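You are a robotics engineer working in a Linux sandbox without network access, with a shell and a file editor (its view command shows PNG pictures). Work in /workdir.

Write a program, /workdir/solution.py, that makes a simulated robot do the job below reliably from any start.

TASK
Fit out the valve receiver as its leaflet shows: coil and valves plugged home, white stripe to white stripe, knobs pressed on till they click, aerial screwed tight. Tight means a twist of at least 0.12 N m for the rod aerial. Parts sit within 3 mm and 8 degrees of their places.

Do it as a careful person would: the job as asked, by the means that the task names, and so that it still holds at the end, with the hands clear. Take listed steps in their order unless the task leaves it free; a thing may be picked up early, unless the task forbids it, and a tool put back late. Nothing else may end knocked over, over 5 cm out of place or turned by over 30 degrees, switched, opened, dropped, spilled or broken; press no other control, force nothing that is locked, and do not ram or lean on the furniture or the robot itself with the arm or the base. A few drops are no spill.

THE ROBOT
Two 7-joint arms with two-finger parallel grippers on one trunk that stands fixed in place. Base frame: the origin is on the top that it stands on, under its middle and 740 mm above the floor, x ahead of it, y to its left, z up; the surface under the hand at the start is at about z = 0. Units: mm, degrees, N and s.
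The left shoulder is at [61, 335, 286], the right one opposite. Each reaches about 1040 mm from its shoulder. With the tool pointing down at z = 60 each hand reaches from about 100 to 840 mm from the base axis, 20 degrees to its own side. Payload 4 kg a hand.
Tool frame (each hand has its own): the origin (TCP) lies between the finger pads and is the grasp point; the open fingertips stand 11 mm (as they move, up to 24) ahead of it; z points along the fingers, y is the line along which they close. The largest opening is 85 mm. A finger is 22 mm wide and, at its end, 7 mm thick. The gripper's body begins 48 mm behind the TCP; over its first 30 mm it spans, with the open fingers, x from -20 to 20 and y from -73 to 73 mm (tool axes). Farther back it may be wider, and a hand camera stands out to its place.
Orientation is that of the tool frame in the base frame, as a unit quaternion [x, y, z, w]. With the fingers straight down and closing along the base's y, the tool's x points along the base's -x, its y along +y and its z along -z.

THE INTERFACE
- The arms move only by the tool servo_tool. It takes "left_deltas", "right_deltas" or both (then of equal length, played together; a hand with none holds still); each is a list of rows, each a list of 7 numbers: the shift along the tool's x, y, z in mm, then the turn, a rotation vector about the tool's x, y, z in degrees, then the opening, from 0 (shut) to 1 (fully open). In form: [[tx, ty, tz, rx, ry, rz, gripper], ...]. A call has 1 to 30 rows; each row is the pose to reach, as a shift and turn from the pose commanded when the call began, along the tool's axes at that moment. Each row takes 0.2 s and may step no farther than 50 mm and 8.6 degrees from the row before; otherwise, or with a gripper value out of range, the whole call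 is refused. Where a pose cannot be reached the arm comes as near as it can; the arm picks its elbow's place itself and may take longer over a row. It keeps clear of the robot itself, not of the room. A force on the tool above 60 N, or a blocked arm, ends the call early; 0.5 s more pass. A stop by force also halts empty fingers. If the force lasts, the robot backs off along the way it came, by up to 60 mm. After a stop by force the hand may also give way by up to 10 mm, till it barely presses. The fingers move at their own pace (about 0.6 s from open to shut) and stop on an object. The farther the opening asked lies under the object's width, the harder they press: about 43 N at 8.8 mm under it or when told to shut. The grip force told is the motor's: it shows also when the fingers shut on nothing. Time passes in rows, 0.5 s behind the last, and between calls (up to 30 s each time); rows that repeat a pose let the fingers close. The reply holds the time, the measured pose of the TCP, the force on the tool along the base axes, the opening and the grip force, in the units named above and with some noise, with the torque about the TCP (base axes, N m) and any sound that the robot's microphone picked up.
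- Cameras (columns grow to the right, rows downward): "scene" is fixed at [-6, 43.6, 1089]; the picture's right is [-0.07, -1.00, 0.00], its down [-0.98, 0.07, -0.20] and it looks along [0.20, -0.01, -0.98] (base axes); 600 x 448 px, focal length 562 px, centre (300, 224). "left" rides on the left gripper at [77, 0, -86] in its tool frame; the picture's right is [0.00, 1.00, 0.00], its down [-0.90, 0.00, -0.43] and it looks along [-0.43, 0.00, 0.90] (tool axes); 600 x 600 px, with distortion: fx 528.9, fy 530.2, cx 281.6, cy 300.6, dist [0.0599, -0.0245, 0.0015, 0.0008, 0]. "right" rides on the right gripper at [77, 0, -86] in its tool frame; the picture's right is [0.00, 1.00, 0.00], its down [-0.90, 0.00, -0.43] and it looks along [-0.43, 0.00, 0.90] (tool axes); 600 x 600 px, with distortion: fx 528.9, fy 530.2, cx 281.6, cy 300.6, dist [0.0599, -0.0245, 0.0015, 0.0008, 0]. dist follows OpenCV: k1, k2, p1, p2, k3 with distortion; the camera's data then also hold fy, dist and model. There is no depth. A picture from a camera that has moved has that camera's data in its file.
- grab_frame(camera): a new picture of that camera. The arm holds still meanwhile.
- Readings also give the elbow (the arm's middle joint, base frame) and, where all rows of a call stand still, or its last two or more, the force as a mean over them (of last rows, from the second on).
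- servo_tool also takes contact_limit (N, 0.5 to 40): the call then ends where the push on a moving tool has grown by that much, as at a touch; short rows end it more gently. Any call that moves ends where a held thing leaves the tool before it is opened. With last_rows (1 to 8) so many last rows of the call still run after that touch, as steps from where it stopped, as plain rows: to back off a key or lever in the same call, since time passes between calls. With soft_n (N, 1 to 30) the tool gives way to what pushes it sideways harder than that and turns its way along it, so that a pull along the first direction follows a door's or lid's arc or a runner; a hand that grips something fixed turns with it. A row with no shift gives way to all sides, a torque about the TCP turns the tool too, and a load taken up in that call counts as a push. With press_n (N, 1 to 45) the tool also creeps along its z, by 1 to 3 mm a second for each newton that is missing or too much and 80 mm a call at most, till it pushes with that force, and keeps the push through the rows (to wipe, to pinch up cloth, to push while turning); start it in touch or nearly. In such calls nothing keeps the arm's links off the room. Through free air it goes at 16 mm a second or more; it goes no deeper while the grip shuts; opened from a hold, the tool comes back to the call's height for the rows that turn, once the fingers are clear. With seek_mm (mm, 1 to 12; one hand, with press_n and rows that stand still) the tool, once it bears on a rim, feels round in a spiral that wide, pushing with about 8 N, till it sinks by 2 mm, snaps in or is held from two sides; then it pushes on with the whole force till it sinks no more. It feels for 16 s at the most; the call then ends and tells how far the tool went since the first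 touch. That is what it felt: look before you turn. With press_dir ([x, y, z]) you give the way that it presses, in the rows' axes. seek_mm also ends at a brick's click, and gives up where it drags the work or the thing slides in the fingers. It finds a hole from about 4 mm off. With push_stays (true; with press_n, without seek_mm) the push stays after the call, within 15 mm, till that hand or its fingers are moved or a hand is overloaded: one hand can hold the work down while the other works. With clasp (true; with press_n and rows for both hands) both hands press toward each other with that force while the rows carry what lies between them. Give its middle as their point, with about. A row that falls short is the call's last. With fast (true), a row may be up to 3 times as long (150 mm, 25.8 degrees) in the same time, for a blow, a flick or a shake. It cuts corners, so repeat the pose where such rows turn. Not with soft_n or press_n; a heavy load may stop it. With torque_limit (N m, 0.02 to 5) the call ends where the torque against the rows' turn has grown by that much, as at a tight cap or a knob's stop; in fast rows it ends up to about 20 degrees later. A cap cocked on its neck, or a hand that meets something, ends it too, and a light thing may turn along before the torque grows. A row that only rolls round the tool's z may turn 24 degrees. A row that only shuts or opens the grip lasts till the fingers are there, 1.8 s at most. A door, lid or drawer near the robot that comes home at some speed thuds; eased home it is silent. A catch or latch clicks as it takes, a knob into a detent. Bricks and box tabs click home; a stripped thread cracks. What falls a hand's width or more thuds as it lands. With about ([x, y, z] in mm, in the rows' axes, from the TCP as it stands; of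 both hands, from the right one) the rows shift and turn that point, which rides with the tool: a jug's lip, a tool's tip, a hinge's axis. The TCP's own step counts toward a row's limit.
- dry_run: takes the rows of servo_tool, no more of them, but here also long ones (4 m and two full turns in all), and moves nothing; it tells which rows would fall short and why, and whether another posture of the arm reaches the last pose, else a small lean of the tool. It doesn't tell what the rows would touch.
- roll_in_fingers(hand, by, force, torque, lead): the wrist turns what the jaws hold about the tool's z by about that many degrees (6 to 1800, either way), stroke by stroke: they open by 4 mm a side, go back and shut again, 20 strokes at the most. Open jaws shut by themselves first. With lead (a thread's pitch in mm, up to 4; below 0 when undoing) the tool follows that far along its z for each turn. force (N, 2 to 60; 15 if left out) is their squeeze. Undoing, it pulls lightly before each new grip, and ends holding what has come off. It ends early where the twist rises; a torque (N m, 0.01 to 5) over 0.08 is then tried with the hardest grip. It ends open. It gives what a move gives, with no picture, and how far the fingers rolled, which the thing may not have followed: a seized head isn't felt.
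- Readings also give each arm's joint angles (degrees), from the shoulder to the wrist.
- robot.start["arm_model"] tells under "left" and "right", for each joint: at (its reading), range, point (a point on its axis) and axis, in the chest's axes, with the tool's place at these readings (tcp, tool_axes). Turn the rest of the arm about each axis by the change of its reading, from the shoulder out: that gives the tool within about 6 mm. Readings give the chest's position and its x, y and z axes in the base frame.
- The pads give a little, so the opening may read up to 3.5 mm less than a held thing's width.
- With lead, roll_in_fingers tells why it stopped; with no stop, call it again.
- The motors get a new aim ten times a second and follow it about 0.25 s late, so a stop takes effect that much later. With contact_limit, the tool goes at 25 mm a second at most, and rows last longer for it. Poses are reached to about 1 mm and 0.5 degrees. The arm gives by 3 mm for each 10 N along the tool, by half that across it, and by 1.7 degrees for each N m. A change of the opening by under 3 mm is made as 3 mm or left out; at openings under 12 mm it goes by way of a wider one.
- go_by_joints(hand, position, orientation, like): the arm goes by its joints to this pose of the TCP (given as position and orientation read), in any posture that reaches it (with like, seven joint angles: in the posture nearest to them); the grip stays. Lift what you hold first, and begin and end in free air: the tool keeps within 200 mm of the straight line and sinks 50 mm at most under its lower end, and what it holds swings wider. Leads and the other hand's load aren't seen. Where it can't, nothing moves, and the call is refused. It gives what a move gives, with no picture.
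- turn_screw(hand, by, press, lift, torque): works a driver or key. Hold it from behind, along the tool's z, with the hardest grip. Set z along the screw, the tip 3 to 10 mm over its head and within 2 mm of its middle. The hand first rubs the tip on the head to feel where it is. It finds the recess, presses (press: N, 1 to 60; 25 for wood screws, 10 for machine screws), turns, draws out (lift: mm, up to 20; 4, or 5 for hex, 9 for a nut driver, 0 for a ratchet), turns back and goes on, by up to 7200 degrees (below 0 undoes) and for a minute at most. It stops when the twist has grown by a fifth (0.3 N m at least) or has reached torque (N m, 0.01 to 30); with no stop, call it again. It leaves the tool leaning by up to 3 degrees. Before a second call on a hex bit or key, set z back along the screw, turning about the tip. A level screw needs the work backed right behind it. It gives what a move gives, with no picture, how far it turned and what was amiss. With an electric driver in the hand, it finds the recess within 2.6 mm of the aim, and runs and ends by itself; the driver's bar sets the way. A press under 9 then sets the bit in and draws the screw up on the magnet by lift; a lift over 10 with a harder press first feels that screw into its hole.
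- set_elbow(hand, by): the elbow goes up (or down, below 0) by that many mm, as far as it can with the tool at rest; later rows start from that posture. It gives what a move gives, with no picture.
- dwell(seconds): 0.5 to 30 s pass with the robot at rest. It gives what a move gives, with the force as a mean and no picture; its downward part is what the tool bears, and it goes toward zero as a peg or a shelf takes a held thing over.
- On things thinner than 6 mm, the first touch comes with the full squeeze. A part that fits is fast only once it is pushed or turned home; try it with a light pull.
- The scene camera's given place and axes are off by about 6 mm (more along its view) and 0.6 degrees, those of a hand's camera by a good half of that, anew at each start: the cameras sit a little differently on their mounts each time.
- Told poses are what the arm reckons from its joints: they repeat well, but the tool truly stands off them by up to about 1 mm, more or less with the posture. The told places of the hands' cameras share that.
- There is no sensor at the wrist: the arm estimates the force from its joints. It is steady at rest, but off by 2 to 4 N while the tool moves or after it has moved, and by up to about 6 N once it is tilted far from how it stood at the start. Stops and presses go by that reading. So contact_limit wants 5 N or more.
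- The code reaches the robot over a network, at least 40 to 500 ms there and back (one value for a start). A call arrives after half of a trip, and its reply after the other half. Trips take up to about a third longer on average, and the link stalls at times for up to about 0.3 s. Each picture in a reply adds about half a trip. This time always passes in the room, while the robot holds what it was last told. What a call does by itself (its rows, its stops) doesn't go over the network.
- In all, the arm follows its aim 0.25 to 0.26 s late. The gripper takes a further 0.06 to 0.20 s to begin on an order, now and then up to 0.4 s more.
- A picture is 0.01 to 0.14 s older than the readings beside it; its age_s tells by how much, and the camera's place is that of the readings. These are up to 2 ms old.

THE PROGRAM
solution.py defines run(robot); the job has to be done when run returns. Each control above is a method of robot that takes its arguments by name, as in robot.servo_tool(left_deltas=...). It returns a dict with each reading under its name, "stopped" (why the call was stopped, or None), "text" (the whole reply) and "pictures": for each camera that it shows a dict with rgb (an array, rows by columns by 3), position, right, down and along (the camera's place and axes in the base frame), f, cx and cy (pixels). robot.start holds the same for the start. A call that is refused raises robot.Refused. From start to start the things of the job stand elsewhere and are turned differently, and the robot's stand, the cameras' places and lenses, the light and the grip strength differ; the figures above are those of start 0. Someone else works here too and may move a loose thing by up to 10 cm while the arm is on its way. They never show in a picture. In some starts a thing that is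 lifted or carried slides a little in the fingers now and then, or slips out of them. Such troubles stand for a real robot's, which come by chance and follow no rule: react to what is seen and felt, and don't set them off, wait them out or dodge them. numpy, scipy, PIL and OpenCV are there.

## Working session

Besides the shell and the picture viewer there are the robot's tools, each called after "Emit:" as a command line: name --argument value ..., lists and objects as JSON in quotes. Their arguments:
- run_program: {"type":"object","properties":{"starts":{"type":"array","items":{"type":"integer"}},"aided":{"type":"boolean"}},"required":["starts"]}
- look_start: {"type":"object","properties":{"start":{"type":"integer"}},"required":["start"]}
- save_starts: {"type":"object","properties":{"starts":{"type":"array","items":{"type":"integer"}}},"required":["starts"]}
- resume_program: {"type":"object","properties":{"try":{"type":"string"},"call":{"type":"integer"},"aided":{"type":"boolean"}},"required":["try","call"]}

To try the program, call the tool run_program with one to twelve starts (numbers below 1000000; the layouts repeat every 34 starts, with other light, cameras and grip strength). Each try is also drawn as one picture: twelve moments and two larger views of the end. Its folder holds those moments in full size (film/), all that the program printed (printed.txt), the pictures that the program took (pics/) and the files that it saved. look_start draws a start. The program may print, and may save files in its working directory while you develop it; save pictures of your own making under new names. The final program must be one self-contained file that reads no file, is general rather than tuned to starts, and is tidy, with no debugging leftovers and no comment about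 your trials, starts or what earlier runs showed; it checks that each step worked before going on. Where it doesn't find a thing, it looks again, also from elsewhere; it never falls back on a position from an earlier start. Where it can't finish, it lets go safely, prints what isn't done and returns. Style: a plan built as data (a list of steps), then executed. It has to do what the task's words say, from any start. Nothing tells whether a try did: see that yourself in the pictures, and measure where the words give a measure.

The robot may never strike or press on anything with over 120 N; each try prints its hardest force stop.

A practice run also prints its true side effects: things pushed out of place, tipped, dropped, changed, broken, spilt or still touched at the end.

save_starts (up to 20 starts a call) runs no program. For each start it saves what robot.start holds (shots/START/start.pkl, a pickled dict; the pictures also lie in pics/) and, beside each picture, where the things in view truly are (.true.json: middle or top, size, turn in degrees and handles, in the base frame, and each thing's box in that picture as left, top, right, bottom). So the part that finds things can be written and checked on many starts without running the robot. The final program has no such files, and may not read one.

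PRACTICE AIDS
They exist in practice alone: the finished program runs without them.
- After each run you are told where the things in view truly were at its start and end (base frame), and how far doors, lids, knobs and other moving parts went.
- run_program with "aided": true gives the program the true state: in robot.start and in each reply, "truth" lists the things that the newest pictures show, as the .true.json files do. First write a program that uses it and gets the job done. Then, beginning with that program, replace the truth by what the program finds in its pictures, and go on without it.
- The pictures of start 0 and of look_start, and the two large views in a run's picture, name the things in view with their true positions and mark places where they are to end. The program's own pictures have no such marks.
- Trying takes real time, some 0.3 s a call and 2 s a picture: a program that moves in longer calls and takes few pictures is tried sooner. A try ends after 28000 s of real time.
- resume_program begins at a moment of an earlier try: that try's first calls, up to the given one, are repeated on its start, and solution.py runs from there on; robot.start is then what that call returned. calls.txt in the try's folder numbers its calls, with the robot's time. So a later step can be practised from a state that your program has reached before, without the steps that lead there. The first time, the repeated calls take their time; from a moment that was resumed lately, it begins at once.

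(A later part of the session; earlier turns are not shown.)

View /workdir/runs/044_start130/film.png

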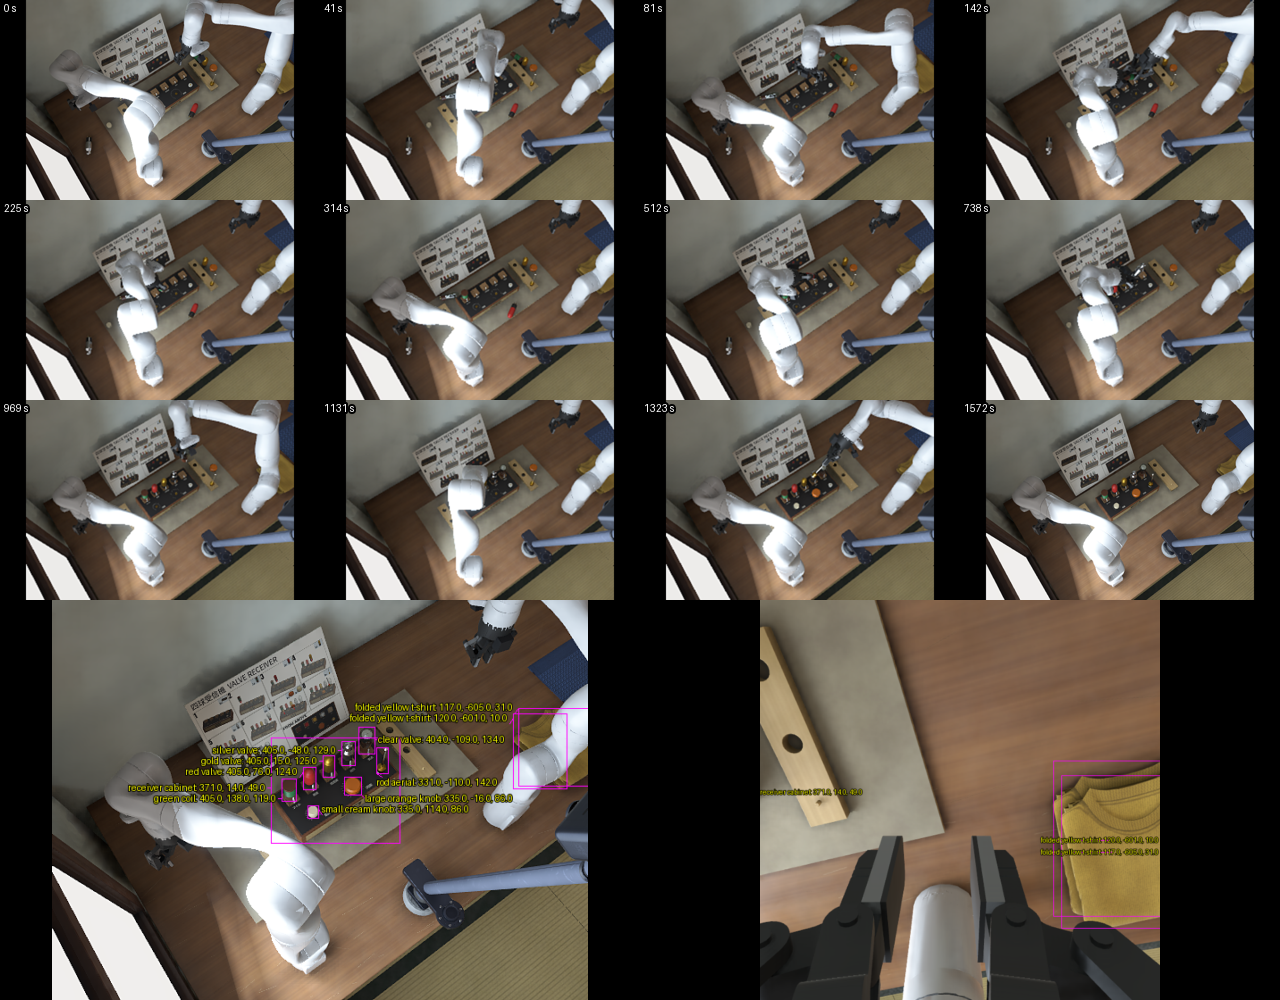

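View /workdir/tmp/a.png

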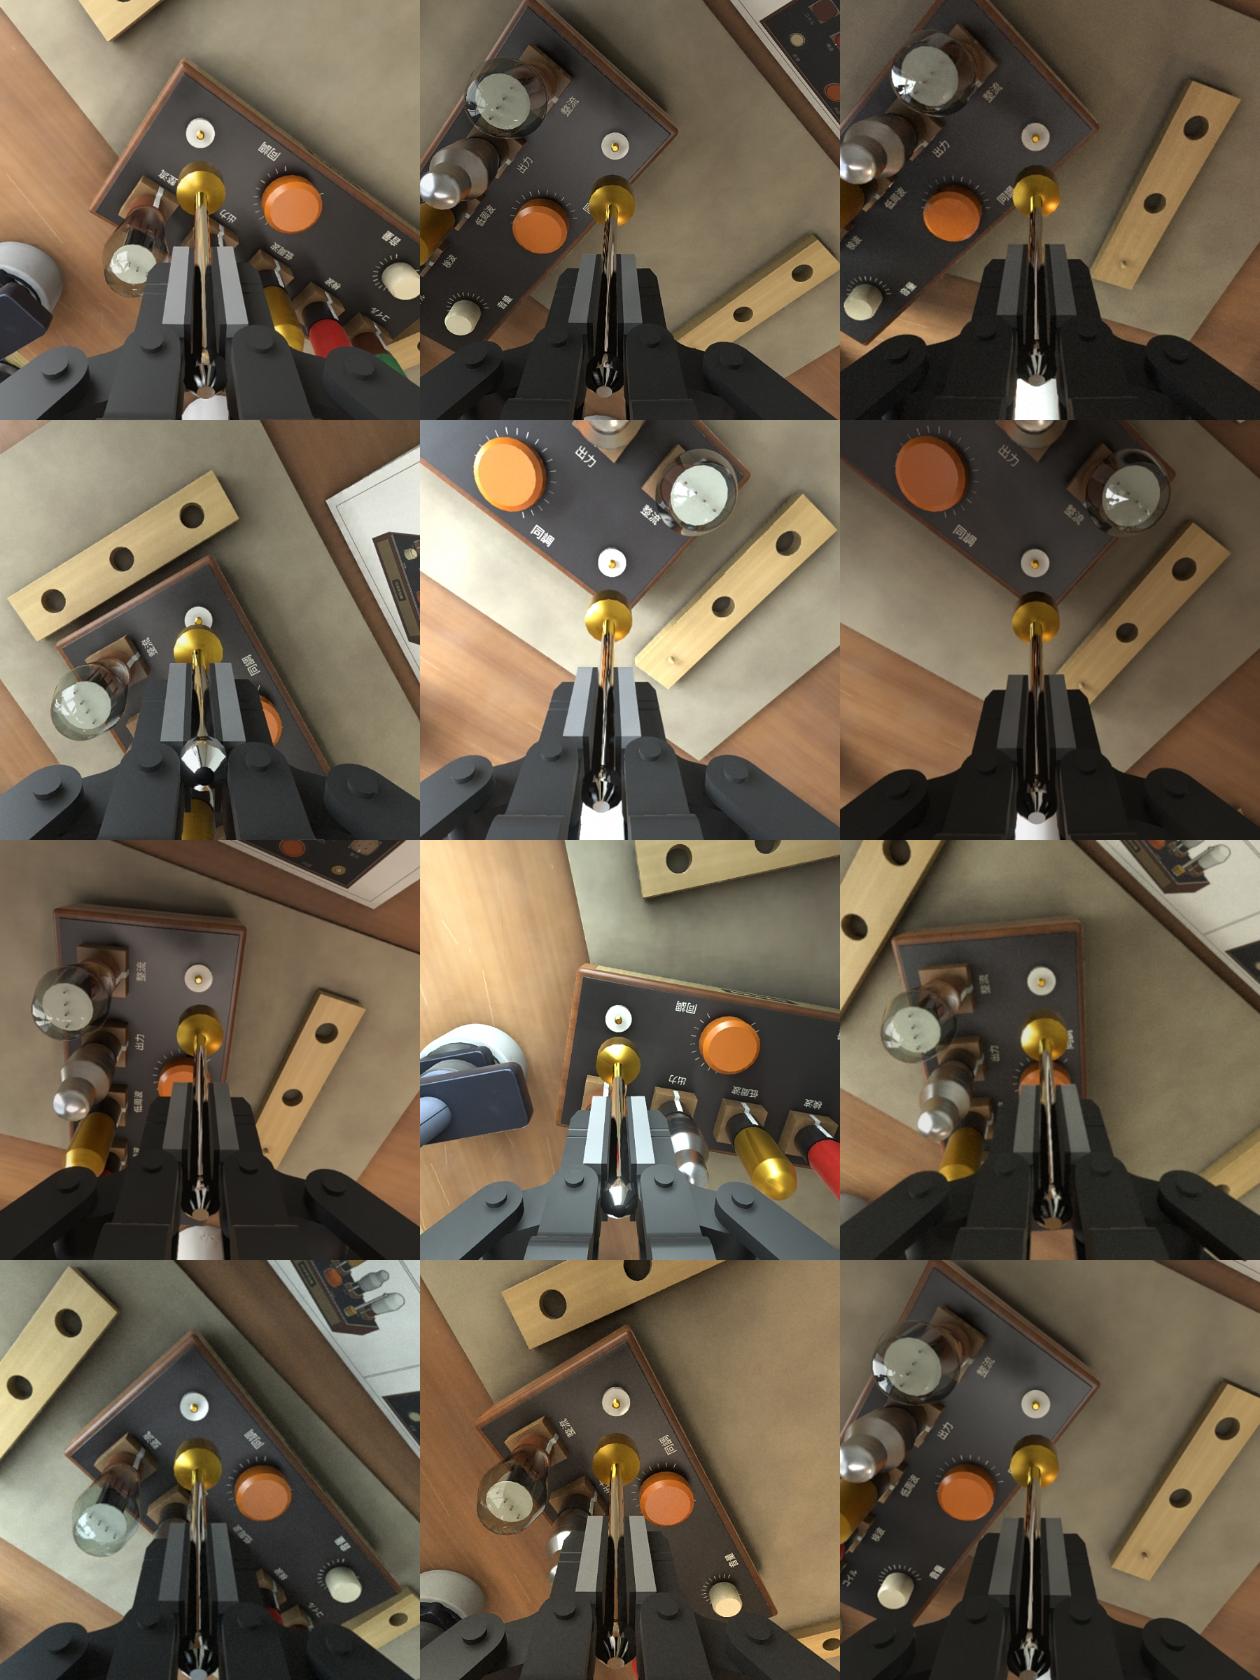

